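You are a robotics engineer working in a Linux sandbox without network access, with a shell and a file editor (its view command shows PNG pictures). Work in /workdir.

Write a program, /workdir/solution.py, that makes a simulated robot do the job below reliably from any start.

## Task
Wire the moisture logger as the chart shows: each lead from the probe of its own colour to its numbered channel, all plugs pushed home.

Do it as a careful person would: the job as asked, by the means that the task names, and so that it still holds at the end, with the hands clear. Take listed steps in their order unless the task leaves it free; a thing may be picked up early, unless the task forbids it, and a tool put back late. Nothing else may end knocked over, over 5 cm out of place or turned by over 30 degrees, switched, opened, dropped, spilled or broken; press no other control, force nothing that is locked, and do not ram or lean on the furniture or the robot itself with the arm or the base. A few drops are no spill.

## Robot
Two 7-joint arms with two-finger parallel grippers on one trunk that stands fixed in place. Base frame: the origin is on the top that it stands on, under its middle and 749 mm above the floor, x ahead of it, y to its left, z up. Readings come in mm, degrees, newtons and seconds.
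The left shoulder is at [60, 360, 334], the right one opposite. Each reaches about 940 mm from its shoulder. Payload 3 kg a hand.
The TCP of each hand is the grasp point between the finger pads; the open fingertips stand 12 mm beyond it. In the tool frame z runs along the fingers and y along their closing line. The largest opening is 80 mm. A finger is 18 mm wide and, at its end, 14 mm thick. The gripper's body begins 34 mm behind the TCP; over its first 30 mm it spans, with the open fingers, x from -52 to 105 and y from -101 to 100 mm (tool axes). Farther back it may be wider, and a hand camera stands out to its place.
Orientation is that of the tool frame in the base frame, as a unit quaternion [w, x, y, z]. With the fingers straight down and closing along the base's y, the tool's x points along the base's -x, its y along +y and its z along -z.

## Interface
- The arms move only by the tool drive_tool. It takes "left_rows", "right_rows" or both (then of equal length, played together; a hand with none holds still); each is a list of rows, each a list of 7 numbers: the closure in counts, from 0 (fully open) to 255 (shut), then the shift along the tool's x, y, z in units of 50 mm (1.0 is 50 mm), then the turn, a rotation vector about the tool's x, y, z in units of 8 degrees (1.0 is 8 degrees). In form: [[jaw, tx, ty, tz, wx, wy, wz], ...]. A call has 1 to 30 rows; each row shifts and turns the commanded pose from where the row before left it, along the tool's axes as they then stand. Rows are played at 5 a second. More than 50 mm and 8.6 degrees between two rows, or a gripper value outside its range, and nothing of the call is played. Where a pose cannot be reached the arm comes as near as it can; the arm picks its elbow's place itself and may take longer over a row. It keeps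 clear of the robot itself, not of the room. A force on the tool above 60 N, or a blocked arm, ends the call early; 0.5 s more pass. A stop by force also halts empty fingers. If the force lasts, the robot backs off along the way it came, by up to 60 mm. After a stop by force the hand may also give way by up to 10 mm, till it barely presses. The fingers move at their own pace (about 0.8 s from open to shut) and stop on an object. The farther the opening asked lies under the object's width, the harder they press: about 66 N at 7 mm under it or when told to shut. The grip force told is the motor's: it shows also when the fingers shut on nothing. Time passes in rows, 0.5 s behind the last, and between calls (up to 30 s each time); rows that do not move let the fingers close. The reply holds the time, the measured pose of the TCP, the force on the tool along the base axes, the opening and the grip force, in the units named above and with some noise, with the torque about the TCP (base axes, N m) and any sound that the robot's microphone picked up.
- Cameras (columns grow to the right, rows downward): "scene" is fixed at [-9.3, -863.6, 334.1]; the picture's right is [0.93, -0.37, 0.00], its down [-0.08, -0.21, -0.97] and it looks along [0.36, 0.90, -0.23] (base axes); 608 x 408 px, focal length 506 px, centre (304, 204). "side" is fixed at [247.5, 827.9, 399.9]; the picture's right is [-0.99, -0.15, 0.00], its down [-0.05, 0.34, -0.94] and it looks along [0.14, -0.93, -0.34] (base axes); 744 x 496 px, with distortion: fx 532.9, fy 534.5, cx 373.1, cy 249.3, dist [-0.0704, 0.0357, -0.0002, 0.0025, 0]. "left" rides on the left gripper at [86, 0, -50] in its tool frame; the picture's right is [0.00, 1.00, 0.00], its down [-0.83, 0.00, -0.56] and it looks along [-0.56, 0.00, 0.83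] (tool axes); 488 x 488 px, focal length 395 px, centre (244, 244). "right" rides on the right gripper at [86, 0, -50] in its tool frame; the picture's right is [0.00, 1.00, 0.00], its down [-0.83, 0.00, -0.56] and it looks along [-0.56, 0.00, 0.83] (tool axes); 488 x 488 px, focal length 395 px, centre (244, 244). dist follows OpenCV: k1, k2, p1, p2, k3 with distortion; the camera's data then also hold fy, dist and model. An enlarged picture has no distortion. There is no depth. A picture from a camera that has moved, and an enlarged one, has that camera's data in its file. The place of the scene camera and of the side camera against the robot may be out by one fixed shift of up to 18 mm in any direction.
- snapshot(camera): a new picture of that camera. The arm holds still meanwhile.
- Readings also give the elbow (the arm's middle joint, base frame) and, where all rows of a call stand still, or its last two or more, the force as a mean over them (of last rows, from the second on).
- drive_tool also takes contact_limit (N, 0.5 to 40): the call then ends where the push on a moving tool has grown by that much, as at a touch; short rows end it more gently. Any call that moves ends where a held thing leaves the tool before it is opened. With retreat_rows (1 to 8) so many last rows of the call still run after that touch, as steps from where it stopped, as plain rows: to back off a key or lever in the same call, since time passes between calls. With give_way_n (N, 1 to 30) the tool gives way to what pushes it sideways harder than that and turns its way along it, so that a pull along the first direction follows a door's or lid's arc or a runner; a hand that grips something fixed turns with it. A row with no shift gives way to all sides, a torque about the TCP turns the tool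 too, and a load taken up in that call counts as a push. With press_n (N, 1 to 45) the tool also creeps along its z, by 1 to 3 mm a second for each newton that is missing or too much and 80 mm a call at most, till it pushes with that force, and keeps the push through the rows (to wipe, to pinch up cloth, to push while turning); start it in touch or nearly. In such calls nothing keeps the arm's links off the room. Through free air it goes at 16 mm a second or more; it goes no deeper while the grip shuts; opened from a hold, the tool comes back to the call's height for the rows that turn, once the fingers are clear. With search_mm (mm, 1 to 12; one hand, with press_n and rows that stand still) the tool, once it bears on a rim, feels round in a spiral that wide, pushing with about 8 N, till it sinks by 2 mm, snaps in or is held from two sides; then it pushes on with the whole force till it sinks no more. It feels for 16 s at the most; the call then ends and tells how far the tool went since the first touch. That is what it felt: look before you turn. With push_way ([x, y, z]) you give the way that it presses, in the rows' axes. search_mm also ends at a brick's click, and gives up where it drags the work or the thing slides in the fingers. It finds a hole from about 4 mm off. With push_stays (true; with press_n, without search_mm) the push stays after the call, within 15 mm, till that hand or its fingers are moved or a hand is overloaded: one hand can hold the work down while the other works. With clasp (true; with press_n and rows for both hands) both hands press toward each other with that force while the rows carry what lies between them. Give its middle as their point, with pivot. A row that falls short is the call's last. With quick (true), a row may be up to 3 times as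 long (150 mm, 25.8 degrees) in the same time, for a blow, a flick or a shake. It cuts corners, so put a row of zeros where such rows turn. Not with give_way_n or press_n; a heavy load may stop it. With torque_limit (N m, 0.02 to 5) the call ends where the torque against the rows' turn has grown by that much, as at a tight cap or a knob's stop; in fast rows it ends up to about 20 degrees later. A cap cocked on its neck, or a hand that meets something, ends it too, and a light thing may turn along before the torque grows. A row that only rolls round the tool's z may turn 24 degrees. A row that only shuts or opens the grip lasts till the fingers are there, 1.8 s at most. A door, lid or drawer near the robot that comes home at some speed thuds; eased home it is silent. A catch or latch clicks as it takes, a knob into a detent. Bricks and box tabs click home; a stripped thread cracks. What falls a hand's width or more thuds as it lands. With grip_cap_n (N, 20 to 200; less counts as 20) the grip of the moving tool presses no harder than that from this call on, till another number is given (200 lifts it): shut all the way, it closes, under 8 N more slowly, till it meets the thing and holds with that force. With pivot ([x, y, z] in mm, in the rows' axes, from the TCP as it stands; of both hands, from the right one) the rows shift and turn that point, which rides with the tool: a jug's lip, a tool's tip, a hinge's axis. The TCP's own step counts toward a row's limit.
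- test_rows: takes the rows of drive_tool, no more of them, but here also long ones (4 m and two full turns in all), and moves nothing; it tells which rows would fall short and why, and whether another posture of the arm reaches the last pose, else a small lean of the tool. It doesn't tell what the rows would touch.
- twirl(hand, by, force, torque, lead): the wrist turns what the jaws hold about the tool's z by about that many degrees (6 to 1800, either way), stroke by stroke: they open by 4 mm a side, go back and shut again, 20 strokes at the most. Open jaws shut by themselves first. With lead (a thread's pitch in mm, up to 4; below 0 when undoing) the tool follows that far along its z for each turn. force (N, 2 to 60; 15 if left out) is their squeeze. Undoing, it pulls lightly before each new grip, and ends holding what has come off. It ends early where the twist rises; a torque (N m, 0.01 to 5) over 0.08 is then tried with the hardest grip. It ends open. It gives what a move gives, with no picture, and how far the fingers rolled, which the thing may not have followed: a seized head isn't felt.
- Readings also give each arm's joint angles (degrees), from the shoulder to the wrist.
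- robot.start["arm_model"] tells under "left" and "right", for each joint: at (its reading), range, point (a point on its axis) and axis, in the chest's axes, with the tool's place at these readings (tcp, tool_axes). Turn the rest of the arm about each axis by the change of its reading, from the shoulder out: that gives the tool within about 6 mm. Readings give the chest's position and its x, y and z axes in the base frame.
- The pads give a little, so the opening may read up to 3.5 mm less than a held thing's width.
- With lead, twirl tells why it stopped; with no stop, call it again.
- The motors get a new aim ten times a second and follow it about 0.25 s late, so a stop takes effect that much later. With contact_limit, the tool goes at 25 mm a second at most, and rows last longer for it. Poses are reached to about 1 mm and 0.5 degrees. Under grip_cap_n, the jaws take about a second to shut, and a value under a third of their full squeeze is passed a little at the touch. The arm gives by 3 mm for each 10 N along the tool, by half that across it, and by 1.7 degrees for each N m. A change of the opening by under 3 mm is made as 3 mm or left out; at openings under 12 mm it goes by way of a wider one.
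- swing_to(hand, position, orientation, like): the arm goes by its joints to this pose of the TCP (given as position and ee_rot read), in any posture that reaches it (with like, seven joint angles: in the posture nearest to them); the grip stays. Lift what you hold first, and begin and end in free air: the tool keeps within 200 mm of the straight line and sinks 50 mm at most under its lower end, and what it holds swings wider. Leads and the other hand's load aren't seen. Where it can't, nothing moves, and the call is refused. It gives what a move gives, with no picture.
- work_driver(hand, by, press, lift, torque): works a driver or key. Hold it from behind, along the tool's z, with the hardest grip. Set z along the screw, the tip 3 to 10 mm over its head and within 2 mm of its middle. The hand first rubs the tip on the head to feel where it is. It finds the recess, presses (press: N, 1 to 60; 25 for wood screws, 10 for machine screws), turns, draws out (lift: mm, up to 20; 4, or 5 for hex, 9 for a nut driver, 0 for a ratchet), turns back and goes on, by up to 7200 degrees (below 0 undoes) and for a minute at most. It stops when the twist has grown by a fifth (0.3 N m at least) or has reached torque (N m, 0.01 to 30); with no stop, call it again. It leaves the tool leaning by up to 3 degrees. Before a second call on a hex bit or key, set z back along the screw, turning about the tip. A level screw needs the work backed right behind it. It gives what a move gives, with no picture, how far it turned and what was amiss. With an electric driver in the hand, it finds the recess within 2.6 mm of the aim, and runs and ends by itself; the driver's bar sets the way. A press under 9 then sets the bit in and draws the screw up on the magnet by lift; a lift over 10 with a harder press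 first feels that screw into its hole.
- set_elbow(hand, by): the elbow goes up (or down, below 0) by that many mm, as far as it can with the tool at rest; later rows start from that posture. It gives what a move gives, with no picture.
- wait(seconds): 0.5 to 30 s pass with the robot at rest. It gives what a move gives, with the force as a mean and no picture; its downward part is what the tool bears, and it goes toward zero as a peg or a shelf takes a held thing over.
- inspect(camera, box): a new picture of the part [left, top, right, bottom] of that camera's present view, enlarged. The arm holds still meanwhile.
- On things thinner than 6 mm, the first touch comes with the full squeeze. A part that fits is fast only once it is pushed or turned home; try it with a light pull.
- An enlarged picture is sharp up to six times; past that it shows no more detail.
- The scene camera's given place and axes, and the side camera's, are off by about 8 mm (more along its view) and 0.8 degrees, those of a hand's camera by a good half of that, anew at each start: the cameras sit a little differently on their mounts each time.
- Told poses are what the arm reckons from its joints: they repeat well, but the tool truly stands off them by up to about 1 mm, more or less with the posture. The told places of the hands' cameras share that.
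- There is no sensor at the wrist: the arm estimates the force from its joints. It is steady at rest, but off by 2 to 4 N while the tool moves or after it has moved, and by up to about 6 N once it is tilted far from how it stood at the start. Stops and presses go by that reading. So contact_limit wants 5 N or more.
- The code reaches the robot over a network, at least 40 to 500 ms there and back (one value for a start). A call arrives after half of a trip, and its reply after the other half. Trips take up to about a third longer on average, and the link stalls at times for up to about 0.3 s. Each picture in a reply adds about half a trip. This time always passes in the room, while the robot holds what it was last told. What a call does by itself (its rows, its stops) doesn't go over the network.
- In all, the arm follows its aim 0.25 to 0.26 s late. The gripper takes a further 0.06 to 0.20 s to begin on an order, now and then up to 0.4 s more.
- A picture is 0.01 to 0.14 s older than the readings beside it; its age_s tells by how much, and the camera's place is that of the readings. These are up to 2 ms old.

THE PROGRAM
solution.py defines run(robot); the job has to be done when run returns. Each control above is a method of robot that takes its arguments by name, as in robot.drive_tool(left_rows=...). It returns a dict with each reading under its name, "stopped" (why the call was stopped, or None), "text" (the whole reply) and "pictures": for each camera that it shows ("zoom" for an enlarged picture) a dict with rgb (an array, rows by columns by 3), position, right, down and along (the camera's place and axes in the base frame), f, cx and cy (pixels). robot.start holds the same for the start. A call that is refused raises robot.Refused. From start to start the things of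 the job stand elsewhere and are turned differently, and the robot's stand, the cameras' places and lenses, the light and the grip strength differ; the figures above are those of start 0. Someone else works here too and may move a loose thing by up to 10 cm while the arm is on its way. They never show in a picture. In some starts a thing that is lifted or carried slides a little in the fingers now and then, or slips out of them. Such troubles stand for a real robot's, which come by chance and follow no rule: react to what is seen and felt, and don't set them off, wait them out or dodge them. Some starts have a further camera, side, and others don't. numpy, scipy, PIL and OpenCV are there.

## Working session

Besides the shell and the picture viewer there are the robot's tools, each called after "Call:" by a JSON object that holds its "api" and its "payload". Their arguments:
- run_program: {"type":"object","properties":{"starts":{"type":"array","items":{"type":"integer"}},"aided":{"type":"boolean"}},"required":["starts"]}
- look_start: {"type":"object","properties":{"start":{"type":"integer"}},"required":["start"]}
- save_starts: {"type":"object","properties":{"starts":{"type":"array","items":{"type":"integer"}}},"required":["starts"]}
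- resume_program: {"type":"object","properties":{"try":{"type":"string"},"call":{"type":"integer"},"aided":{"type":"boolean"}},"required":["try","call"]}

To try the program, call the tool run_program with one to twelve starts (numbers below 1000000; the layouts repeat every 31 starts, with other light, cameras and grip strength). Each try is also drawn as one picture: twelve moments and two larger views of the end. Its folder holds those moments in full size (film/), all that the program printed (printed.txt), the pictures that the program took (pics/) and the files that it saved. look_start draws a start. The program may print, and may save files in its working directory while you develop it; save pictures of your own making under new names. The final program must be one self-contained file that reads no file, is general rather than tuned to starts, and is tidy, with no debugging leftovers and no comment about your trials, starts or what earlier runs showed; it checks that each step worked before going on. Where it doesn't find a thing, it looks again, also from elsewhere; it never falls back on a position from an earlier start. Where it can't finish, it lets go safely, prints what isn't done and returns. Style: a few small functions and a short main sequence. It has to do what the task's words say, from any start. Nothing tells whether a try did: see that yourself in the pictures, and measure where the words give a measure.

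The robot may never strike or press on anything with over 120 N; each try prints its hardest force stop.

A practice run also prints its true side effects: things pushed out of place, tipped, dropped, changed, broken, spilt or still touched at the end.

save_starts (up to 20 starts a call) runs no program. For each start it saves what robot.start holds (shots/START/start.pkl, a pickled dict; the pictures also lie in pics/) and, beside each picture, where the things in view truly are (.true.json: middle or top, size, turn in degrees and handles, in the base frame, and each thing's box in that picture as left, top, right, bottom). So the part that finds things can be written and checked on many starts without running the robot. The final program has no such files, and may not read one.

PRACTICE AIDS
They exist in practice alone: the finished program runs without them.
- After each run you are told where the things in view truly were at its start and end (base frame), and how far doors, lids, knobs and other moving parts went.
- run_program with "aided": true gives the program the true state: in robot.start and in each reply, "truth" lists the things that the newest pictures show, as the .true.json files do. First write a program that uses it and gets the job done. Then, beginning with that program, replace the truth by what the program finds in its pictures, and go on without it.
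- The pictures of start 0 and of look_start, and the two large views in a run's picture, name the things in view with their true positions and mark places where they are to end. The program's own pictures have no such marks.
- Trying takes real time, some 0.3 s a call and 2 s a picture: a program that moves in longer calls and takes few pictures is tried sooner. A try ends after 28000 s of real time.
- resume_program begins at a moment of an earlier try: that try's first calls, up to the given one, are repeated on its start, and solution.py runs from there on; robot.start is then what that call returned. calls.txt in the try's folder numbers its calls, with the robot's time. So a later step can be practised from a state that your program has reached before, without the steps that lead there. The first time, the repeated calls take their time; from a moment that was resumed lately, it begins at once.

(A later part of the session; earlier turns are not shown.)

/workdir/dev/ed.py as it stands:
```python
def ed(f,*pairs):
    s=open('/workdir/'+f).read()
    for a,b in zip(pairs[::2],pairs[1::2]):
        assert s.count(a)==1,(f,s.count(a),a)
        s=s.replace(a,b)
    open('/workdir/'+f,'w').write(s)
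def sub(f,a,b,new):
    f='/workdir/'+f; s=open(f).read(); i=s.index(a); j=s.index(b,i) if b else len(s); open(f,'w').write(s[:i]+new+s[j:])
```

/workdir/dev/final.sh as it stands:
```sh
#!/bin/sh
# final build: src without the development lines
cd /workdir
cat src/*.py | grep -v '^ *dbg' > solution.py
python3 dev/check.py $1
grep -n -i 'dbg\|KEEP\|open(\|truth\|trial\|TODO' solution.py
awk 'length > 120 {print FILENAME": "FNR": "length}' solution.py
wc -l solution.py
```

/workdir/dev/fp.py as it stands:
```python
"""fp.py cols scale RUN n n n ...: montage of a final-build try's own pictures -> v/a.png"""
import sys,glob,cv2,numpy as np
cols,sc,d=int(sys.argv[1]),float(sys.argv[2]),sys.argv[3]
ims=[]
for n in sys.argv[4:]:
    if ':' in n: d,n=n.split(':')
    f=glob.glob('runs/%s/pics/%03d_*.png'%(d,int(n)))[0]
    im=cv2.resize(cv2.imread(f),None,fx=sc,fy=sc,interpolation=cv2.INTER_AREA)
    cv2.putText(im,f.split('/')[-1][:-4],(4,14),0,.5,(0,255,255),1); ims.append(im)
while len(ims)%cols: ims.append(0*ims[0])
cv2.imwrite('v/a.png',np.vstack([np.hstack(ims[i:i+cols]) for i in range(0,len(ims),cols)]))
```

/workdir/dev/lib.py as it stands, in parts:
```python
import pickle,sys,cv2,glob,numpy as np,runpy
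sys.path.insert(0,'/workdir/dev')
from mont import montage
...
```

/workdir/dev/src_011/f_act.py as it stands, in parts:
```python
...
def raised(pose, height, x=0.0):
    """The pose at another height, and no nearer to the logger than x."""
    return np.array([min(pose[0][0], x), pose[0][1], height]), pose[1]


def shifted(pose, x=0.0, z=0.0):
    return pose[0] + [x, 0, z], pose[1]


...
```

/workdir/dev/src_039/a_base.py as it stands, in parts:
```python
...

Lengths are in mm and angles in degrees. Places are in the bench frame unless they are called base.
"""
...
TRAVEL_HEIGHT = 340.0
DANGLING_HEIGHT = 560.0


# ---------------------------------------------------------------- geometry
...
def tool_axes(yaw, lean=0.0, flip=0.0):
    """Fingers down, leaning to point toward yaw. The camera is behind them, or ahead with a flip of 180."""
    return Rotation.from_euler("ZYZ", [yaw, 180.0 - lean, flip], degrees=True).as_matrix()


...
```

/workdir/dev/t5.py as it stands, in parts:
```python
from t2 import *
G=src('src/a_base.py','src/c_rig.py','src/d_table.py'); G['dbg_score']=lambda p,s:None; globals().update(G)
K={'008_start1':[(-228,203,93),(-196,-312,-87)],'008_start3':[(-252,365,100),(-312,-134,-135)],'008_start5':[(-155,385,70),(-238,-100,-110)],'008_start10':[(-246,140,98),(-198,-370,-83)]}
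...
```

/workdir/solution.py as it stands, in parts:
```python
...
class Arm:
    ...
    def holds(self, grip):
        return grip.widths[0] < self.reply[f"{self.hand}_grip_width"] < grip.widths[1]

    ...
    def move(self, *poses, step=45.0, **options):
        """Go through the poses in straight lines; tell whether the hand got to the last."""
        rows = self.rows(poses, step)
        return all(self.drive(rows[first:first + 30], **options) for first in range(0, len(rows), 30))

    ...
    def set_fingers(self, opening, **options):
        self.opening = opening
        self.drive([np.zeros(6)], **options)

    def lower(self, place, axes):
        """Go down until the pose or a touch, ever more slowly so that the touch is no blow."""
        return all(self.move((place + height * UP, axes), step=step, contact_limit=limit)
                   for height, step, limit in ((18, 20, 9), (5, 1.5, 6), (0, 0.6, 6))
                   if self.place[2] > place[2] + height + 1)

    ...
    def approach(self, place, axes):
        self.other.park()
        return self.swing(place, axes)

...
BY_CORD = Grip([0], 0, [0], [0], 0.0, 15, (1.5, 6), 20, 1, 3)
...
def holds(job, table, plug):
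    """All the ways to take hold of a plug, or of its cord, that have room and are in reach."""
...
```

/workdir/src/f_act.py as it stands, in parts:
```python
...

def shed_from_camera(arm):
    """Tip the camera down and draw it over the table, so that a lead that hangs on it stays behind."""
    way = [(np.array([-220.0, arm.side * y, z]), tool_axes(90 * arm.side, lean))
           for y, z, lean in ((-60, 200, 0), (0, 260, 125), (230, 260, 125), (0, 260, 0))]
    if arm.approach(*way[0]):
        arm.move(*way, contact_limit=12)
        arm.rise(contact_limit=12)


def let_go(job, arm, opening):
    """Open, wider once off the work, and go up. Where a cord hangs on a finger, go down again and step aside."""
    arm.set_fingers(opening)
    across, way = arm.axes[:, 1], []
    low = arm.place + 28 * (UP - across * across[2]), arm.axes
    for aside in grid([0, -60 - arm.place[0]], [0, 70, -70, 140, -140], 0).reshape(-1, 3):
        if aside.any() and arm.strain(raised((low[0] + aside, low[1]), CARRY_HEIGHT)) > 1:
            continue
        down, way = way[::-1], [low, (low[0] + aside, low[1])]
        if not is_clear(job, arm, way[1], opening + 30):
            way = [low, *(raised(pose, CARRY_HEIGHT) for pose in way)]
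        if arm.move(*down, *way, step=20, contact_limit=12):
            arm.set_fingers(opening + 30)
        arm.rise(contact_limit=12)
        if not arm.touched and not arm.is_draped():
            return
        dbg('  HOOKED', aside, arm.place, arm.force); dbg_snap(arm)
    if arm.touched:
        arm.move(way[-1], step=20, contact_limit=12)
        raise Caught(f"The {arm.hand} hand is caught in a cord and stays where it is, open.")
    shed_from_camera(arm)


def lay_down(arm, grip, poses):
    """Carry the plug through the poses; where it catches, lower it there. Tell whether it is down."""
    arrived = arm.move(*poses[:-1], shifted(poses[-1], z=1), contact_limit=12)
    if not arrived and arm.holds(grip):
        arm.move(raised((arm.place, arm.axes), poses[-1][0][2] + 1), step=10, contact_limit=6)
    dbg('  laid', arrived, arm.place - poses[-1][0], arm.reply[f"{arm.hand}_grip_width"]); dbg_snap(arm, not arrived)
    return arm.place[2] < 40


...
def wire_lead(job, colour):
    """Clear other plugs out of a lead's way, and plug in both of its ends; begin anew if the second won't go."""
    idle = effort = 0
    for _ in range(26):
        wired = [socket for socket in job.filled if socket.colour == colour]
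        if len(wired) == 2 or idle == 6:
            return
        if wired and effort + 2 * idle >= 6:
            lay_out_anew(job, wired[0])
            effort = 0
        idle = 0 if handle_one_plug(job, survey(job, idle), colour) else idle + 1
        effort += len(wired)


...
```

Call:
{"api": "resume_program", "payload": {"try": "039_start3105", "call": 486}}

```text
start 3105: the program ran to its end; ended at 1377 s after 26 calls; force stops 0; side effects: mp red lead is still touched; picture: runs/048_start3105/film.png
truly, at the start (base frame, mm): red lead middle [448.0, -112.0, 1.0]; red plug middle [461.0, 156.0, 5.0], turned 0.0 degrees; red plug middle [445.0, -379.0, 5.0], turned -177.0 degrees; yellow lead middle [194.0, 95.0, 1.0]; yellow plug middle [242.0, 332.0, 5.0], turned -149.0 degrees; yellow plug middle [140.0, -150.0, 5.0], turned 16.0 degrees; green lead middle [418.0, 5.0, 1.0]; green plug middle [474.0, 257.0, 5.0], turned 148.0 degrees; green plug middle [409.0, -262.0, 5.0], turned -4.0 degrees; blue lead middle [299.0, -3.0, 1.0]; blue plug middle [345.0, 240.0, 5.0], turned 139.0 degrees; blue plug middle [253.0, -252.0, 5.0], turned -34.0 degrees; white lead middle [346.0, -103.0, 1.0]; white plug middle [326.0, 156.0, 5.0], turned 16.0 degrees; white plug middle [342.0, -359.0, 5.0], turned -151.0 degrees; black lead middle [266.0, 123.0, 2.0]
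truly, at the end (base frame, mm): red lead middle [286.0, 90.0, 371.0]; red plug middle [276.0, 64.0, 229.0], turned -44.0 degrees; red plug middle [301.0, 90.0, 225.0], turned 163.0 degrees; yellow lead middle [194.0, 95.0, 1.0]; yellow plug middle [242.0, 333.0, 6.0], turned -149.0 degrees; yellow plug middle [140.0, -150.0, 5.0], turned 16.0 degrees; green lead middle [443.0, 37.0, 1.0]; green plug middle [489.0, 301.0, 5.0], turned 172.0 degrees; green plug middle [411.0, -228.0, 6.0], turned -5.0 degrees; blue lead middle [268.0, -63.0, 3.0]; blue plug middle [299.0, 188.0, 6.0], turned 145.0 degrees; blue plug middle [287.0, -327.0, 6.0], turned -9.0 degrees; white lead middle [227.0, -80.0, 6.0]; white plug middle [171.0, 180.0, 6.0], turned -169.0 degrees; white plug middle [323.0, -328.0, 6.0], turned 18.0 degrees; black lead middle [249.0, 134.0, 5.0]
True
before [-221.   60.  340.] [88.2, -19.8, -23.6, 137.1, -9.0, 61.6, -196.7] [91.8, -396.8, 657.0] []
move [-219.   60.  200.] [88.1, -5.6, -25.6, 146.9, -4.0, 38.4, -201.1] [97.0, -318.0, 656.0] []
move [-220.   -0.  260.] [72.3, 49.5, -0.2, 95.6, -32.6, 157.1, -202.1] [150.2, -79.8, 476.0] []
move [-220. -230.  260.] [56.2, 28.2, 3.4, 140.7, -31.2, 135.2, -185.3] [178.9, -173.0, 573.1] []
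move [-220.   -0.  258.] [57.9, -21.5, 1.4, 153.2, 0.5, 48.5, -208.0] [36.9, -391.9, 658.0] []
before [-220.   -0.  258.] [57.9, -21.5, 1.4, 153.2, 0.5, 48.5, -208.0] [36.9, -391.9, 658.0] []
move [-220.   -0.  258.] [57.9, -21.6, 1.4, 153.3, 0.5, 48.5, -208.0] [36.9, -391.9, 658.0] []
move [-219.   -0.  340.] [58.2, -28.0, 1.0, 145.7, 0.3, 62.5, -208.0] [19.0, -423.9, 652.1] []
True
```

```bash
cd /workdir; python3 dev/fp.py 3 0.8 048_start3105 554 556 558
```

```text
(no output)
```

View /workdir/v/a.png

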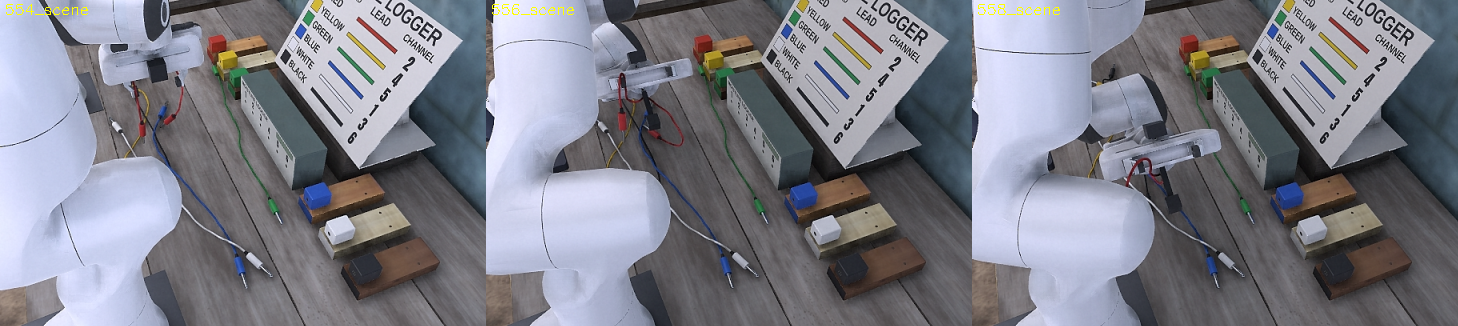

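```bash
cd /workdir && cat > /tmp/e3.py <<'EOF'
import sys; sys.path.insert(0,'/workdir/dev')
from ed import *
for f in ('src/f_act.py','solution.py'):
    ed(f,'''((-60, 200, 0), (0, 260, 125), (230, 260, 125), (0, 260, 0))''','''((-80, 300, 0), (-60, 300, 85), (-60, 200, 85), (300, 200, 85))''')
EOF
python3 /tmp/e3.py
```

```text
(no output)
```

Call:
{"api": "resume_program", "payload": {"try": "039_start3105", "call": 486}}

```text
start 3105: the program ran to its end; ended at 1377 s after 26 calls; force stops 0; side effects: mp red lead is still touched; picture: runs/049_start3105/film.png
truly, at the start (base frame, mm): red lead middle [448.0, -112.0, 1.0]; red plug middle [461.0, 156.0, 5.0], turned 0.0 degrees; red plug middle [445.0, -379.0, 5.0], turned -177.0 degrees; yellow lead middle [194.0, 95.0, 1.0]; yellow plug middle [242.0, 332.0, 5.0], turned -149.0 degrees; yellow plug middle [140.0, -150.0, 5.0], turned 16.0 degrees; green lead middle [418.0, 5.0, 1.0]; green plug middle [474.0, 257.0, 5.0], turned 148.0 degrees; green plug middle [409.0, -262.0, 5.0], turned -4.0 degrees; blue lead middle [299.0, -3.0, 1.0]; blue plug middle [345.0, 240.0, 5.0], turned 139.0 degrees; blue plug middle [253.0, -252.0, 5.0], turned -34.0 degrees; white lead middle [346.0, -103.0, 1.0]; white plug middle [326.0, 156.0, 5.0], turned 16.0 degrees; white plug middle [342.0, -359.0, 5.0], turned -151.0 degrees; black lead middle [266.0, 123.0, 2.0]
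truly, at the end (base frame, mm): red lead middle [378.0, 108.0, 229.0]; red plug middle [358.0, 15.0, 22.0], turned 132.0 degrees; red plug middle [316.0, 155.0, 239.0], turned -175.0 degrees; yellow lead middle [194.0, 95.0, 1.0]; yellow plug middle [242.0, 333.0, 6.0], turned -149.0 degrees; yellow plug middle [140.0, -150.0, 5.0], turned 16.0 degrees; green lead middle [443.0, 37.0, 1.0]; green plug middle [489.0, 301.0, 5.0], turned 172.0 degrees; green plug middle [411.0, -228.0, 6.0], turned -5.0 degrees; blue lead middle [267.0, -63.0, 3.0]; blue plug middle [299.0, 188.0, 6.0], turned 146.0 degrees; blue plug middle [287.0, -327.0, 6.0], turned -9.0 degrees; white lead middle [227.0, -80.0, 6.0]; white plug middle [171.0, 180.0, 6.0], turned -169.0 degrees; white plug middle [323.0, -328.0, 6.0], turned 18.0 degrees; black lead middle [250.0, 134.0, 5.0]
True
before [-220.   80.  340.] [64.6, -14.9, -0.7, 134.0, -0.2, 60.8, -202.6] [59.8, -361.8, 661.0] []
move [-221.   80.  299.] [64.5, -12.4, -0.6, 137.8, -0.2, 54.6, -202.8] [66.0, -349.0, 660.0] []
move [-219.   60.  300.] [69.3, 37.1, 4.3, 85.4, -23.3, 140.9, -197.2] [145.2, -117.8, 536.0] []
move [-219.   60.  200.] [70.5, 45.5, 2.1, 86.3, -20.4, 131.4, -193.7] [151.9, -92.1, 497.0] []
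move [-221. -301.  200.] [54.3, 3.2, -1.6, 159.4, -34.2, 99.3, -189.8] [120.2, -280.1, 645.1] []
before [-221. -301.  200.] [54.3, 3.2, -1.6, 159.4, -34.2, 99.3, -189.8] [120.2, -280.1, 645.1] []
move [-221. -301.  200.] [54.3, 3.2, -1.6, 159.4, -34.2, 99.3, -189.8] [120.2, -280.1, 645.1] []
move [-100. -269.  340.] [80.0, -6.4, -35.5, 141.7, -49.6, 118.5, -208.9] [113.1, -337.0, 656.1] []
True
```

```bash
cd /workdir; python3 dev/fp.py 3 0.8 049_start3105 556 558 560
```

```text
(no output)
```

View /workdir/v/a.png

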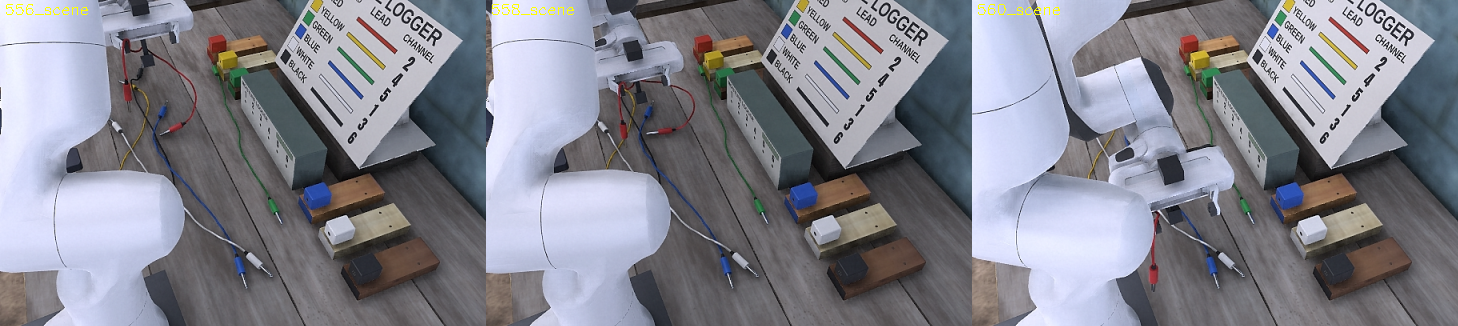

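```bash
cd /workdir && cat > /tmp/e3.py <<'EOF'
import sys; sys.path.insert(0,'/workdir/dev')
from ed import *
for f in ('src/f_act.py','solution.py'):
    ed(f,'''((-80, 300, 0), (-60, 300, 85), (-60, 200, 85), (300, 200, 85))''','''((-60, 240, 0), (-20, 230, 110), (260, 230, 110), (50, 300, 0))''',
    '''    if arm.approach(*way[0]):
''','''    arm.set_fingers(15.0)
    if arm.approach(*way[0]):
''')
EOF
python3 /tmp/e3.py
```

```text
(no output)
```

Call:
{"api": "resume_program", "payload": {"try": "039_start3105", "call": 486}}

```text
start 3105: the program ran to its end; ended at 1375 s after 27 calls; force stops 0; side effects: none; picture: runs/050_start3105/film.png
truly, at the start (base frame, mm): red lead middle [448.0, -112.0, 1.0]; red plug middle [461.0, 156.0, 5.0], turned 0.0 degrees; red plug middle [445.0, -379.0, 5.0], turned -177.0 degrees; yellow lead middle [194.0, 95.0, 1.0]; yellow plug middle [242.0, 332.0, 5.0], turned -149.0 degrees; yellow plug middle [140.0, -150.0, 5.0], turned 16.0 degrees; green lead middle [418.0, 5.0, 1.0]; green plug middle [474.0, 257.0, 5.0], turned 148.0 degrees; green plug middle [409.0, -262.0, 5.0], turned -4.0 degrees; blue lead middle [299.0, -3.0, 1.0]; blue plug middle [345.0, 240.0, 5.0], turned 139.0 degrees; blue plug middle [253.0, -252.0, 5.0], turned -34.0 degrees; white lead middle [346.0, -103.0, 1.0]; white plug middle [326.0, 156.0, 5.0], turned 16.0 degrees; white plug middle [342.0, -359.0, 5.0], turned -151.0 degrees; black lead middle [266.0, 123.0, 2.0]
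truly, at the end (base frame, mm): red lead middle [286.0, -22.0, 8.0]; red plug middle [294.0, 111.0, 6.0], turned -136.0 degrees; red plug middle [238.0, 110.0, 6.0], turned -10.0 degrees; yellow lead middle [194.0, 95.0, 1.0]; yellow plug middle [242.0, 333.0, 6.0], turned -149.0 degrees; yellow plug middle [140.0, -150.0, 5.0], turned 16.0 degrees; green lead middle [443.0, 37.0, 1.0]; green plug middle [489.0, 301.0, 5.0], turned 172.0 degrees; green plug middle [411.0, -228.0, 6.0], turned -5.0 degrees; blue lead middle [268.0, -63.0, 3.0]; blue plug middle [299.0, 188.0, 6.0], turned 145.0 degrees; blue plug middle [287.0, -327.0, 6.0], turned -9.0 degrees; white lead middle [227.0, -80.0, 6.0]; white plug middle [171.0, 180.0, 6.0], turned -169.0 degrees; white plug middle [323.0, -328.0, 6.0], turned 18.0 degrees; black lead middle [250.0, 134.0, 5.0]
True
before [-220.   60.  340.] [87.7, -19.7, -23.2, 137.0, -8.8, 61.6, -196.9] [91.0, -397.0, 657.0] []
move [-220.   60.  240.] [87.4, -10.9, -24.8, 144.9, -6.4, 45.3, -199.0] [95.2, -347.8, 658.0] []
move [-220.   22.  230.] [78.4, 50.3, -7.1, 89.6, -26.2, 146.5, -203.0] [128.9, -73.1, 473.0] []
move [-218. -261.  230.] [61.4, 21.6, -3.3, 146.6, -31.7, 119.8, -187.8] [156.2, -193.1, 598.1] []
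move [-220.  -51.  301.] [69.0, -35.5, -13.3, 156.6, -9.2, 58.5, -203.9] [35.0, -476.9, 638.0] []
before [-220.  -51.  301.] [69.0, -35.5, -13.3, 156.6, -9.2, 58.5, -203.9] [35.0, -476.9, 638.0] []
move [-220.  -51.  301.] [68.9, -35.5, -13.3, 156.6, -9.2, 58.5, -203.9] [35.0, -476.9, 638.0] []
move [-220.  -51.  340.] [72.9, -38.5, -15.9, 152.3, -11.0, 65.5, -201.9] [41.9, -496.1, 631.0] []
False
```

```bash
cd /workdir; python3 dev/fp.py 3 0.8 050_start3105 555 557 559
```

```text
(no output)
```

View /workdir/v/a.png

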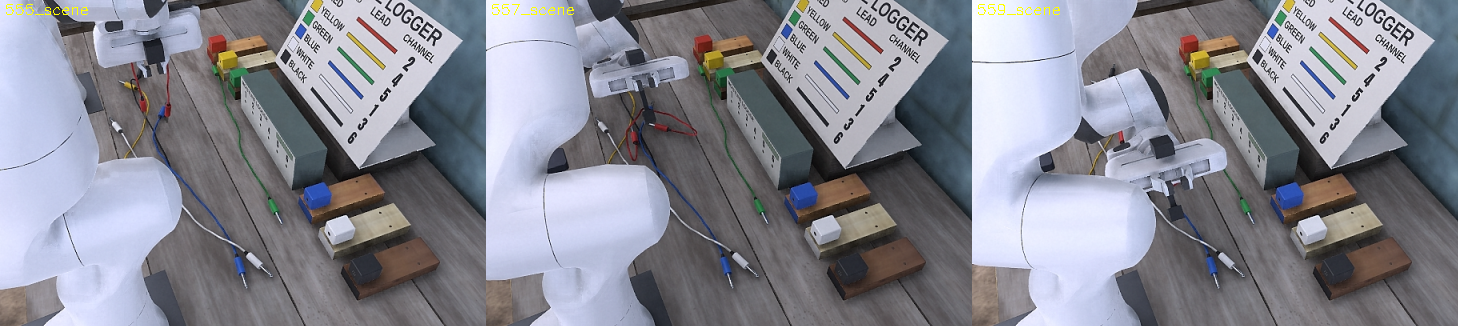

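```bash
cd /workdir && cat > /tmp/e4.py <<'EOF'
import sys; sys.path.insert(0,'/workdir/dev')
from ed import *
sub('src/f_act.py','def shed_from_camera','def let_go','''def shed_from_camera(arm):
    """Tip the camera down and draw it over the table, so that a lead that hangs on it stays behind."""
    way = [(np.array([-220.0, arm.side * y, z]), tool_axes(90 * arm.side, lean))
           for y, z, lean in ((-60, 240, 0), (-20, 230, 110), (260, 230, 110), (50, 300, 0))]
    arm.set_fingers(BY_CORD.opening)
    if arm.approach(*way[0]):
        arm.move(*way, contact_limit=12)


''')
ed('src/f_act.py','''    arrived = arm.move(*poses[:-1], shifted(poses[-1], z=1), contact_limit=12)
    if not arrived and arm.holds(grip):
        arm.move(raised((arm.place, arm.axes), poses[-1][0][2] + 1), step=10, contact_limit=6)
''','''    arrived = arm.move(*poses[:-1], shifted(poses[-1], z=5), contact_limit=12)
    if arrived or arm.holds(grip):
        arm.lower(*raised((arm.place, arm.axes), poses[-1][0][2] + 1))
''',
'''        if len(wired) == 2 or idle == 6:
''','''        if len(wired) == 2 or idle == 6 or any(arm.reply["t"] > TIME_LIMIT for arm in job.arms):
''')
ed('src/a_base.py','''DANGLING_HEIGHT = 560.0
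''','''DANGLING_HEIGHT = 560.0
TIME_LIMIT = 12000.0
''','Lengths are in mm and angles in degrees. Places','Lengths are in mm, angles in degrees, times in seconds. Places')
EOF
python3 /tmp/e4.py; timeout 100 sh dev/final.sh | grep -v -i keep; cp solution.py dev/final_051.py; cp -r src dev/src_051; diff dev/final_039.py solution.py
```

```text
unused []
1120 solution.py
3c3
< Lengths are in mm and angles in degrees. Places are in the bench frame unless they are called base.
---
> Lengths are in mm, angles in degrees, times in seconds. Places are in the bench frame unless they are called base.
35a36
> TIME_LIMIT = 12000.0
205a207,212
>     def lower(self, place, axes):
>         """Go down until the pose or a touch, ever more slowly so that the touch is no blow."""
>         return all(self.move((place + height * UP, axes), step=step, contact_limit=limit)
>                    for height, step, limit in ((18, 20, 9), (5, 1.5, 6), (0, 0.6, 6))
>                    if self.place[2] > place[2] + height + 1)
> 
860,861c867
<     if arm.move(shifted(pose, z=12), step=20, contact_limit=9):
<         arm.move(shifted(pose, z=-1.5), step=2.5, contact_limit=6)
---
>     arm.lower(*shifted(pose, z=-1.5))
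866a873,881
> def shed_from_camera(arm):
>     """Tip the camera down and draw it over the table, so that a lead that hangs on it stays behind."""
>     way = [(np.array([-220.0, arm.side * y, z]), tool_axes(90 * arm.side, lean))
>            for y, z, lean in ((-60, 240, 0), (-20, 230, 110), (260, 230, 110), (50, 300, 0))]
>     arm.set_fingers(BY_CORD.opening)
>     if arm.approach(*way[0]):
>         arm.move(*way, contact_limit=12)
> 
> 
872a888,889
>         if aside.any() and arm.strain(raised((low[0] + aside, low[1]), CARRY_HEIGHT)) > 1:
>             continue
883a901
>     shed_from_camera(arm)
888,890c906,908
<     arrived = arm.move(*poses[:-1], shifted(poses[-1], z=1), contact_limit=12)
<     if not arrived and arm.holds(grip):
<         arm.move(raised((arm.place, arm.axes), poses[-1][0][2] + 1), step=10, contact_limit=6)
---
>     arrived = arm.move(*poses[:-1], shifted(poses[-1], z=5), contact_limit=12)
>     if arrived or arm.holds(grip):
>         arm.lower(*raised((arm.place, arm.axes), poses[-1][0][2] + 1))
1052c1070
<         if len(wired) == 2 or idle == 6:
---
>         if len(wired) == 2 or idle == 6 or any(arm.reply["t"] > TIME_LIMIT for arm in job.arms):
```

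Call:
{"api": "run_program", "payload": {"starts": [3112,3113,3114,3115,3116,3117,3118,3119,3120,3121,3122,3123]}}

```text
start 3112: the program ran to its end; ended at 2446 s after 1167 calls; force stops 0; side effects: none; picture: runs/051_start3112/film.png
truly, at the start (base frame, mm): red lead middle [339.0, -1.0, 2.0]; red plug middle [305.0, 265.0, 6.0], turned 6.0 degrees; red plug middle [332.0, -263.0, 6.0], turned 155.0 degrees; yellow lead middle [229.0, -11.0, 2.0]; yellow plug middle [182.0, 247.0, 6.0], turned -166.0 degrees; yellow plug middle [158.0, -232.0, 6.0], turned -65.0 degrees; green lead middle [424.0, 14.0, 3.0]; green plug middle [411.0, 266.0, 6.0], turned -147.0 degrees; green plug middle [436.0, -229.0, 6.0], turned 5.0 degrees; blue lead middle [277.0, 29.0, 3.0]; blue plug middle [232.0, 274.0, 6.0], turned -137.0 degrees; blue plug middle [308.0, -228.0, 6.0], turned 13.0 degrees; white lead middle [336.0, 19.0, 3.0]; white plug middle [367.0, 264.0, 6.0], turned -28.0 degrees; white plug middle [397.0, -232.0, 6.0], turned -174.0 degrees; black lead middle [247.0, -57.0, 2.0]
truly, at the end (base frame, mm): red lead middle [351.0, 226.0, 22.0]; red plug middle [433.0, 410.0, 47.0], turned -84.0 degrees; red plug middle [468.0, 84.0, 47.0], turned -84.0 degrees; yellow lead middle [347.0, 143.0, 21.0]; yellow plug middle [442.0, 320.0, 47.0], turned 95.0 degrees; yellow plug middle [479.0, -12.0, 47.0], turned -111.0 degrees; green lead middle [355.0, 60.0, 18.0]; green plug middle [452.0, 231.0, 47.0], turned 96.0 degrees; green plug middle [484.0, -59.0, 47.0], turned 96.0 degrees; blue lead middle [369.0, -48.0, 23.0]; blue plug middle [463.0, 132.0, 47.0], turned 94.0 degrees; blue plug middle [500.0, -207.0, 47.0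], turned -79.0 degrees; white lead middle [378.0, -142.0, 20.0]; white plug middle [474.0, 36.0, 47.0], turned -84.0 degrees; white plug middle [510.0, -296.0, 47.0], turned -85.0 degrees; black lead middle [376.0, -257.0, 22.0]

start 3113: the program ran to its end; ended at 2957 s after 1397 calls; force stops 0; side effects: none; picture: runs/051_start3113/film.png
truly, at the start (base frame, mm): red lead middle [346.0, -56.0, 0.0]; red plug middle [325.0, 209.0, 3.0], turned -2.0 degrees; red plug middle [355.0, -319.0, 3.0], turned 163.0 degrees; yellow lead middle [140.0, -18.0, -2.0]; yellow plug middle [168.0, 246.0, 3.0], turned 156.0 degrees; yellow plug middle [151.0, -285.0, 3.0], turned 3.0 degrees; green lead middle [437.0, 16.0, -1.0]; green plug middle [413.0, 268.0, 3.0], turned -151.0 degrees; green plug middle [346.0, -229.0, 3.0], turned -31.0 degrees; blue lead middle [245.0, -149.0, -2.0]; blue plug middle [246.0, 115.0, 3.0], turned -174.0 degrees; blue plug middle [190.0, -407.0, 3.0], turned -25.0 degrees; white lead middle [395.0, -99.0, -2.0]; white plug middle [381.0, 162.0, 3.0], turned -174.0 degrees; white plug middle [440.0, -361.0, 3.0], turned 9.0 degrees; black lead middle [243.0, -13.0, -1.0]
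truly, at the end (base frame, mm): red lead middle [355.0, 173.0, 17.0]; red plug middle [480.0, 333.0, 44.0], turned -92.0 degrees; red plug middle [463.0, 5.0, 44.0], turned -93.0 degrees; yellow lead middle [351.0, 80.0, 20.0]; yellow plug middle [476.0, 243.0, 44.0], turned 64.0 degrees; yellow plug middle [459.0, -91.0, 44.0], turned -92.0 degrees; green lead middle [346.0, 16.0, 13.0]; green plug middle [471.0, 153.0, 44.0], turned -93.0 degrees; green plug middle [456.0, -138.0, 44.0], turned 87.0 degrees; blue lead middle [347.0, -118.0, 21.0]; blue plug middle [466.0, 53.0, 44.0], turned 78.0 degrees; blue plug middle [448.0, -286.0, 44.0], turned 87.0 degrees; white lead middle [341.0, -201.0, 15.0]; white plug middle [461.0, -43.0, 44.0], turned -93.0 degrees; white plug middle [444.0, -376.0, 44.0], turned 87.0 degrees; black lead middle [319.0, -320.0, 17.0]

start 3114: the program ran to its end; ended at 2688 s after 1352 calls; force stops 0; side effects: none; picture: runs/051_start3114/film.png
truly, at the start (base frame, mm): red lead middle [366.0, 63.0, -7.0]; red plug middle [372.0, 327.0, -3.0], turned 7.0 degrees; red plug middle [335.0, -202.0, -3.0], turned 171.0 degrees; yellow lead middle [275.0, 79.0, -6.0]; yellow plug middle [225.0, 315.0, -3.0], turned -130.0 degrees; yellow plug middle [230.0, -181.0, -3.0], turned -3.0 degrees; green lead middle [415.0, -65.0, -7.0]; green plug middle [471.0, 189.0, -3.0], turned -168.0 degrees; green plug middle [405.0, -318.0, -3.0], turned 26.0 degrees; blue lead middle [305.0, 63.0, -7.0]; blue plug middle [337.0, 324.0, -3.0], turned 176.0 degrees; blue plug middle [300.0, -188.0, -3.0], turned 23.0 degrees; white lead middle [374.0, -82.0, -7.0]; white plug middle [399.0, 185.0, -3.0], turned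 -5.0 degrees; white plug middle [347.0, -348.0, -3.0], turned 174.0 degrees; black lead middle [246.0, -14.0, -6.0]
truly, at the end (base frame, mm): red lead middle [432.0, 162.0, 22.0]; red plug middle [513.0, 360.0, 38.0], turned 87.0 degrees; red plug middle [493.0, 33.0, 39.0], turned -91.0 degrees; yellow lead middle [425.0, 65.0, 29.0]; yellow plug middle [507.0, 270.0, 38.0], turned 86.0 degrees; yellow plug middle [487.0, -63.0, 38.0], turned -111.0 degrees; green lead middle [405.0, 59.0, 20.0]; green plug middle [502.0, 180.0, 39.0], turned 87.0 degrees; green plug middle [484.0, -111.0, 38.0], turned -93.0 degrees; blue lead middle [379.0, -95.0, 6.0]; blue plug middle [496.0, 80.0, 38.0], turned -92.0 degrees; blue plug middle [475.0, -259.0, 38.0], turned 88.0 degrees; white lead middle [406.0, -142.0, 12.0]; white plug middle [490.0, -15.0, 38.0], turned -93.0 degrees; white plug middle [470.0, -348.0, 38.0], turned -97.0 degrees; black lead middle [425.0, -241.0, 34.0]

start 3115: the program ran to its end; ended at 3409 s after 1615 calls; force stops 0; side effects: none; picture: runs/051_start3115/film.png
truly, at the start (base frame, mm): red lead middle [408.0, -186.0, 3.0]; red plug middle [492.0, 67.0, 7.0], turned 165.0 degrees; red plug middle [347.0, -446.0, 7.0], turned -14.0 degrees; yellow lead middle [211.0, -148.0, 2.0]; yellow plug middle [208.0, 120.0, 7.0], turned -180.0 degrees; yellow plug middle [216.0, -416.0, 7.0], turned 1.0 degrees; green lead middle [450.0, -63.0, 2.0]; green plug middle [480.0, 196.0, 7.0], turned 173.0 degrees; green plug middle [505.0, -319.0, 7.0], turned 15.0 degrees; blue lead middle [308.0, -63.0, 2.0]; blue plug middle [351.0, 193.0, 7.0], turned -180.0 degrees; blue plug middle [338.0, -318.0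, 7.0], turned 7.0 degrees; white lead middle [419.0, -170.0, 2.0]; white plug middle [386.0, 96.0, 7.0], turned 7.0 degrees; white plug middle [451.0, -436.0, 7.0], turned -174.0 degrees; black lead middle [238.0, -40.0, 3.0]
truly, at the end (base frame, mm): red lead middle [371.0, 147.0, 22.0]; red plug middle [475.0, 319.0, 48.0], turned 96.0 degrees; red plug middle [500.0, -8.0, 48.0], turned -86.0 degrees; yellow lead middle [378.0, 55.0, 27.0]; yellow plug middle [482.0, 229.0, 48.0], turned -35.0 degrees; yellow plug middle [508.0, -104.0, 48.0], turned -87.0 degrees; green lead middle [375.0, -14.0, 20.0]; green plug middle [489.0, 140.0, 48.0], turned 93.0 degrees; green plug middle [511.0, -151.0, 48.0], turned 94.0 degrees; blue lead middle [397.0, -137.0, 25.0]; blue plug middle [496.0, 40.0, 48.0], turned 93.0 degrees; blue plug middle [523.0, -299.0, 48.0], turned 93.0 degrees; white lead middle [403.0, -230.0, 21.0]; white plug middle [504.0, -56.0, 48.0], turned -87.0 degrees; white plug middle [530.0, -389.0, 48.0], turned -86.0 degrees; black lead middle [402.0, -342.0, 26.0]

start 3116: the program ran to its end; ended at 2940 s after 1274 calls; force stops 0; side effects: none; picture: runs/051_start3116/film.png
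truly, at the start (base frame, mm): red lead middle [314.0, 33.0, -7.0]; red plug middle [322.0, 294.0, -3.0], turned 12.0 degrees; red plug middle [297.0, -225.0, -3.0], turned -164.0 degrees; yellow lead middle [219.0, -85.0, -7.0]; yellow plug middle [192.0, 182.0, -3.0], turned -174.0 degrees; yellow plug middle [251.0, -351.0, -3.0], turned 7.0 degrees; green lead middle [437.0, -7.0, -7.0]; green plug middle [431.0, 259.0, -3.0], turned -171.0 degrees; green plug middle [426.0, -271.0, -3.0], turned 5.0 degrees; blue lead middle [279.0, -9.0, -7.0]; blue plug middle [299.0, 246.0, -3.0], turned -166.0 degrees; blue plug middle [274.0, -264.0, -3.0], turned 13.0 degrees; white lead middle [360.0, -5.0, -7.0]; white plug middle [355.0, 263.0, -3.0], turned 0.0 degrees; white plug middle [351.0, -273.0, -3.0], turned 179.0 degrees; black lead middle [221.0, -17.0, -6.0]
truly, at the end (base frame, mm): red lead middle [362.0, 251.0, 10.0]; red plug middle [481.0, 419.0, 39.0], turned -92.0 degrees; red plug middle [469.0, 91.0, 38.0], turned 91.0 degrees; yellow lead middle [430.0, 116.0, 41.0]; yellow plug middle [478.0, 328.0, 38.0], turned 88.0 degrees; yellow plug middle [465.0, -5.0, 38.0], turned -93.0 degrees; green lead middle [350.0, 96.0, 3.0]; green plug middle [475.0, 239.0, 38.0], turned 87.0 degrees; green plug middle [464.0, -53.0, 38.0], turned -106.0 degrees; blue lead middle [351.0, -33.0, 12.0]; blue plug middle [471.0, 139.0, 38.0], turned -91.0 degrees; blue plug middle [459.0, -201.0, 39.0], turned 89.0 degrees; white lead middle [356.0, -106.0, 15.0]; white plug middle [467.0, 43.0, 38.0], turned -90.0 degrees; white plug middle [455.0, -291.0, 38.0], turned 84.0 degrees; black lead middle [425.0, -183.0, 36.0]

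start 3117: the program ran to its end; ended at 2547 s after 1260 calls; force stops 0; side effects: none; picture: runs/051_start3117/film.png
truly, at the start (base frame, mm): red lead middle [281.0, -85.0, -2.0]; red plug middle [341.0, 151.0, 2.0], turned -62.0 degrees; red plug middle [377.0, -321.0, 2.0], turned -127.0 degrees; yellow lead middle [187.0, 13.0, -3.0]; yellow plug middle [198.0, 268.0, 2.0], turned 177.0 degrees; yellow plug middle [186.0, -240.0, 2.0], turned 37.0 degrees; green lead middle [464.0, -110.0, -3.0]; green plug middle [445.0, 136.0, 2.0], turned -166.0 degrees; green plug middle [483.0, -337.0, 2.0], turned -137.0 degrees; blue lead middle [313.0, -64.0, -3.0]; blue plug middle [294.0, 203.0, 2.0], turned -176.0 degrees; blue plug middle [335.0, -331.0, 2.0], turned 5.0 degrees; white lead middle [421.0, 50.0, -3.0]; white plug middle [436.0, 309.0, 2.0], turned -18.0 degrees; white plug middle [373.0, -190.0, 2.0], turned 137.0 degrees; black lead middle [231.0, -112.0, -2.0]
truly, at the end (base frame, mm): red lead middle [368.0, 172.0, 18.0]; red plug middle [470.0, 349.0, 43.0], turned -86.0 degrees; red plug middle [495.0, 22.0, 43.0], turned -86.0 degrees; yellow lead middle [375.0, 85.0, 21.0]; yellow plug middle [477.0, 259.0, 43.0], turned 87.0 degrees; yellow plug middle [502.0, -74.0, 43.0], turned 94.0 degrees; green lead middle [372.0, 15.0, 13.0]; green plug middle [484.0, 170.0, 43.0], turned -84.0 degrees; green plug middle [506.0, -121.0, 43.0], turned -86.0 degrees; blue lead middle [391.0, -110.0, 20.0]; blue plug middle [491.0, 70.0, 43.0], turned -85.0 degrees; blue plug middle [517.0, -269.0, 43.0], turned -87.0 degrees; white lead middle [399.0, -197.0, 20.0]; white plug middle [499.0, -26.0, 43.0], turned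 -85.0 degrees; white plug middle [524.0, -359.0, 43.0], turned 94.0 degrees; black lead middle [393.0, -317.0, 16.0]

start 3118: the program ran to its end; ended at 2548 s after 1209 calls; force stops 0; side effects: none; picture: runs/051_start3118/film.png
truly, at the start (base frame, mm): red lead middle [371.0, -117.0, -2.0]; red plug middle [390.0, 147.0, 2.0], turned -11.0 degrees; red plug middle [381.0, -384.0, 2.0], turned -178.0 degrees; yellow lead middle [194.0, 33.0, -3.0]; yellow plug middle [170.0, 255.0, 2.0], turned -142.0 degrees; yellow plug middle [196.0, -169.0, 2.0], turned 57.0 degrees; green lead middle [454.0, 108.0, -3.0]; green plug middle [508.0, 337.0, 2.0], turned 143.0 degrees; green plug middle [475.0, -146.0, 2.0], turned -12.0 degrees; blue lead middle [339.0, 95.0, -1.0]; blue plug middle [315.0, 358.0, 2.0], turned 173.0 degrees; blue plug middle [326.0, -164.0, 2.0], turned -56.0 degrees; white lead middle [376.0, -22.0, -3.0]; white plug middle [404.0, 243.0, 2.0], turned -3.0 degrees; white plug middle [352.0, -287.0, 2.0], turned -174.0 degrees; black lead middle [287.0, 115.0, -3.0]
truly, at the end (base frame, mm): red lead middle [412.0, 240.0, 22.0]; red plug middle [528.0, 400.0, 43.0], turned 86.0 degrees; red plug middle [506.0, 73.0, 43.0], turned -94.0 degrees; yellow lead middle [397.0, 153.0, 22.0]; yellow plug middle [522.0, 310.0, 43.0], turned 85.0 degrees; yellow plug middle [500.0, -23.0, 43.0], turned 98.0 degrees; green lead middle [388.0, 81.0, 12.0]; green plug middle [516.0, 220.0, 42.0], turned 85.0 degrees; green plug middle [497.0, -71.0, 43.0], turned 86.0 degrees; blue lead middle [385.0, -45.0, 19.0]; blue plug middle [509.0, 120.0, 43.0], turned -93.0 degrees; blue plug middle [487.0, -219.0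, 43.0], turned -94.0 degrees; white lead middle [377.0, -135.0, 16.0]; white plug middle [503.0, 25.0, 43.0], turned -94.0 degrees; white plug middle [480.0, -308.0, 43.0], turned -95.0 degrees; black lead middle [356.0, -249.0, 16.0]

start 3119: the program ran to its end; ended at 3567 s after 1461 calls; force stops 0; side effects: none; picture: runs/051_start3119/film.png
truly, at the start (base frame, mm): red lead middle [325.0, -168.0, 2.0]; red plug middle [352.0, 88.0, 7.0], turned 1.0 degrees; red plug middle [303.0, -433.0, 7.0], turned 173.0 degrees; yellow lead middle [106.0, -57.0, 2.0]; yellow plug middle [200.0, 169.0, 7.0], turned -27.0 degrees; yellow plug middle [178.0, -267.0, 7.0], turned -128.0 degrees; green lead middle [433.0, -97.0, 2.0]; green plug middle [430.0, 142.0, 7.0], turned -147.0 degrees; green plug middle [390.0, -337.0, 7.0], turned 19.0 degrees; blue lead middle [257.0, -269.0, 2.0]; blue plug middle [295.0, -5.0, 7.0], turned 167.0 degrees; blue plug middle [185.0, -519.0, 7.0], turned -37.0 degrees; white lead middle [351.0, -240.0, 2.0]; white plug middle [397.0, 18.0, 7.0], turned -23.0 degrees; white plug middle [321.0, -503.0, 7.0], turned 164.0 degrees; black lead middle [188.0, -138.0, 2.0]
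truly, at the end (base frame, mm): red lead middle [384.0, 50.0, 17.0]; red plug middle [497.0, 219.0, 48.0], turned -91.0 degrees; red plug middle [475.0, -108.0, 48.0], turned -95.0 degrees; yellow lead middle [364.0, -32.0, 22.0]; yellow plug middle [491.0, 129.0, 48.0], turned 86.0 degrees; yellow plug middle [468.0, -204.0, 48.0], turned 86.0 degrees; green lead middle [364.0, -86.0, 20.0]; green plug middle [485.0, 40.0, 48.0], turned -93.0 degrees; green plug middle [465.0, -252.0, 48.0], turned 87.0 degrees; blue lead middle [384.0, -238.0, 30.0]; blue plug middle [478.0, -60.0, 48.0], turned 86.0 degrees; blue plug middle [455.0, -399.0, 48.0], turned -94.0 degrees; white lead middle [349.0, -313.0, 20.0]; white plug middle [471.0, -156.0, 48.0], turned 85.0 degrees; white plug middle [449.0, -489.0, 48.0], turned -97.0 degrees; black lead middle [361.0, -421.0, 21.0]

start 3120: the program ran to its end; ended at 3587 s after 1745 calls; force stops 0; side effects: none; picture: runs/051_start3120/film.png
truly, at the start (base frame, mm): red lead middle [452.0, -137.0, -5.0]; red plug middle [433.0, 129.0, -1.0], turned 3.0 degrees; red plug middle [423.0, -394.0, -1.0], turned 154.0 degrees; yellow lead middle [155.0, -187.0, -5.0]; yellow plug middle [72.0, 63.0, -1.0], turned -177.0 degrees; yellow plug middle [208.0, -445.0, -1.0], turned 20.0 degrees; green lead middle [399.0, -21.0, -4.0]; green plug middle [369.0, 232.0, -1.0], turned 155.0 degrees; green plug middle [449.0, -282.0, -1.0], turned 8.0 degrees; blue lead middle [393.0, -244.0, -5.0]; blue plug middle [427.0, 21.0, -1.0], turned 168.0 degrees; blue plug middle [361.0, -510.0, -1.0], turned -7.0 degrees; white lead middle [314.0, -110.0, -5.0]; white plug middle [367.0, 149.0, -1.0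], turned -2.0 degrees; white plug middle [324.0, -363.0, -1.0], turned -145.0 degrees; black lead middle [237.0, -67.0, -5.0]
truly, at the end (base frame, mm): red lead middle [342.0, 88.0, 12.0]; red plug middle [448.0, 255.0, 40.0], turned -87.0 degrees; red plug middle [465.0, -73.0, 40.0], turned -89.0 degrees; yellow lead middle [351.0, 3.0, 16.0]; yellow plug middle [453.0, 165.0, 41.0], turned -90.0 degrees; yellow plug middle [470.0, -168.0, 40.0], turned -88.0 degrees; green lead middle [367.0, -110.0, 18.0]; green plug middle [458.0, 75.0, 40.0], turned -87.0 degrees; green plug middle [472.0, -216.0, 40.0], turned 93.0 degrees; blue lead middle [376.0, -215.0, 16.0]; blue plug middle [463.0, -25.0, 40.0], turned -87.0 degrees; blue plug middle [480.0, -364.0, 40.0], turned -87.0 degrees; white lead middle [366.0, -300.0, 12.0]; white plug middle [468.0, -120.0, 41.0], turned -88.0 degrees; white plug middle [484.0, -454.0, 40.0], turned -87.0 degrees; black lead middle [354.0, -416.0, 14.0]

start 3121: the program ran to its end; ended at 2660 s after 1345 calls; force stops 0; side effects: none; picture: runs/051_start3121/film.png
truly, at the start (base frame, mm): red lead middle [305.0, -45.0, -5.0]; red plug middle [372.0, 209.0, -2.0], turned -39.0 degrees; red plug middle [334.0, -295.0, -2.0], turned -136.0 degrees; yellow lead middle [246.0, 89.0, -6.0]; yellow plug middle [261.0, 356.0, -2.0], turned 176.0 degrees; yellow plug middle [231.0, -179.0, -2.0], turned -3.0 degrees; green lead middle [454.0, -78.0, -6.0]; green plug middle [491.0, 178.0, -2.0], turned 160.0 degrees; green plug middle [433.0, -335.0, -2.0], turned -26.0 degrees; blue lead middle [298.0, -47.0, -6.0]; blue plug middle [322.0, 220.0, -2.0], turned 175.0 degrees; blue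 plug middle [277.0, -314.0, -2.0], turned -4.0 degrees; white lead middle [395.0, 54.0, -6.0]; white plug middle [492.0, 281.0, -2.0], turned -26.0 degrees; white plug middle [381.0, -166.0, -2.0], turned -145.0 degrees; black lead middle [280.0, -39.0, -6.0]
truly, at the end (base frame, mm): red lead middle [398.0, 197.0, 13.0]; red plug middle [529.0, 353.0, 39.0], turned -95.0 degrees; red plug middle [501.0, 26.0, 39.0], turned -95.0 degrees; yellow lead middle [392.0, 108.0, 17.0]; yellow plug middle [522.0, 263.0, 39.0], turned 84.0 degrees; yellow plug middle [493.0, -70.0, 39.0], turned -91.0 degrees; green lead middle [379.0, 32.0, 9.0]; green plug middle [514.0, 173.0, 39.0], turned 84.0 degrees; green plug middle [489.0, -118.0, 39.0], turned 85.0 degrees; blue lead middle [377.0, -87.0, 15.0]; blue plug middle [505.0, 74.0, 39.0], turned -86.0 degrees; blue plug middle [476.0, -265.0, 39.0], turned 86.0 degrees; white lead middle [371.0, -181.0, 12.0]; white plug middle [497.0, -22.0, 39.0], turned -97.0 degrees; white plug middle [468.0, -355.0, 39.0], turned -97.0 degrees; black lead middle [346.0, -299.0, 12.0]

start 3122: the program ran to its end; ended at 2578 s after 1247 calls; force stops 0; side effects: none; picture: runs/051_start3122/film.png
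truly, at the start (base frame, mm): red lead middle [283.0, 22.0, 2.0]; red plug middle [288.0, 290.0, 6.0], turned -5.0 degrees; red plug middle [318.0, -242.0, 6.0], turned -163.0 degrees; yellow lead middle [178.0, -85.0, 2.0]; yellow plug middle [109.0, 174.0, 6.0], turned -165.0 degrees; yellow plug middle [250.0, -343.0, 6.0], turned 16.0 degrees; green lead middle [433.0, -62.0, 1.0]; green plug middle [396.0, 191.0, 6.0], turned 155.0 degrees; green plug middle [437.0, -322.0, 6.0], turned -17.0 degrees; blue lead middle [223.0, 62.0, 2.0]; blue plug middle [230.0, 324.0, 6.0], turned 168.0 degrees; blue plug middle [276.0, -196.0, 6.0], turned 4.0 degrees; white lead middle [338.0, 101.0, 2.0]; white plug middle [320.0, 368.0, 6.0], turned 4.0 degrees; white plug middle [355.0, -166.0, 6.0], turned -177.0 degrees; black lead middle [151.0, 20.0, 2.0]
truly, at the end (base frame, mm): red lead middle [325.0, 269.0, 18.0]; red plug middle [431.0, 439.0, 47.0], turned -88.0 degrees; red plug middle [448.0, 112.0, 47.0], turned -88.0 degrees; yellow lead middle [330.0, 177.0, 21.0]; yellow plug middle [436.0, 349.0, 47.0], turned -85.0 degrees; yellow plug middle [453.0, 16.0, 47.0], turned -87.0 degrees; green lead middle [342.0, 79.0, 20.0]; green plug middle [440.0, 259.0, 47.0], turned 82.0 degrees; green plug middle [455.0, -32.0, 47.0], turned -81.0 degrees; blue lead middle [341.0, -17.0, 20.0]; blue plug middle [445.0, 159.0, 47.0], turned -86.0 degrees; blue plug middle [462.0, -180.0, 47.0], turned 94.0 degrees; white lead middle [355.0, -88.0, 22.0]; white plug middle [450.0, 64.0, 47.0], turned -86.0 degrees; white plug middle [467.0, -270.0, 47.0], turned -88.0 degrees; black lead middle [336.0, -228.0, 20.0]

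start 3123: the program ran to its end; ended at 3479 s after 1729 calls; force stops 1, the hardest at 60 N; side effects: none; picture: runs/051_start3123/film.png
truly, at the start (base frame, mm): red lead middle [273.0, 127.0, 1.0]; red plug middle [323.0, 375.0, 2.0], turned -27.0 degrees; red plug middle [347.0, -112.0, 2.0], turned -152.0 degrees; yellow lead middle [230.0, -118.0, -3.0]; yellow plug middle [126.0, 121.0, 2.0], turned -139.0 degrees; yellow plug middle [250.0, -381.0, 2.0], turned -5.0 degrees; green lead middle [421.0, 69.0, -3.0]; green plug middle [425.0, 332.0, 2.0], turned -166.0 degrees; green plug middle [399.0, -196.0, 2.0], turned 3.0 degrees; blue lead middle [286.0, -6.0, -3.0]; blue plug middle [257.0, 260.0, 2.0], turned -175.0 degrees; blue plug middle [297.0, -274.0, 2.0], turned 3.0 degrees; white lead middle [394.0, -90.0, -2.0]; white plug middle [447.0, 172.0, 2.0], turned 169.0 degrees; white plug middle [366.0, -356.0, 2.0], turned -4.0 degrees; black lead middle [228.0, -62.0, -2.0]
truly, at the end (base frame, mm): red lead middle [335.0, 217.0, 15.0]; red plug middle [457.0, 58.0, 43.0], turned -90.0 degrees; yellow lead middle [340.0, 127.0, 20.0]; yellow plug middle [460.0, -38.0, 43.0], turned -89.0 degrees; green lead middle [374.0, 40.0, 16.0]; green plug middle [453.0, 206.0, 43.0], turned -88.0 degrees; green plug middle [461.0, -86.0, 43.0], turned -88.0 degrees; blue lead middle [349.0, -70.0, 15.0]; blue plug middle [456.0, 106.0, 43.0], turned -87.0 degrees; blue plug middle [465.0, -233.0, 43.0], turned 81.0 degrees; white lead middle [363.0, -159.0, 25.0]; white plug middle [468.0, -323.0, 43.0], turned 91.0 degrees; white plug middle [458.0, 10.0, 43.0], turned -88.0 degrees; black lead middle [351.0, -267.0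, 17.0]; black plug middle [462.0, -134.0, 43.0], turned -87.0 degrees; black plug middle [470.0, -414.0, 43.0], turned 90.0 degrees
```

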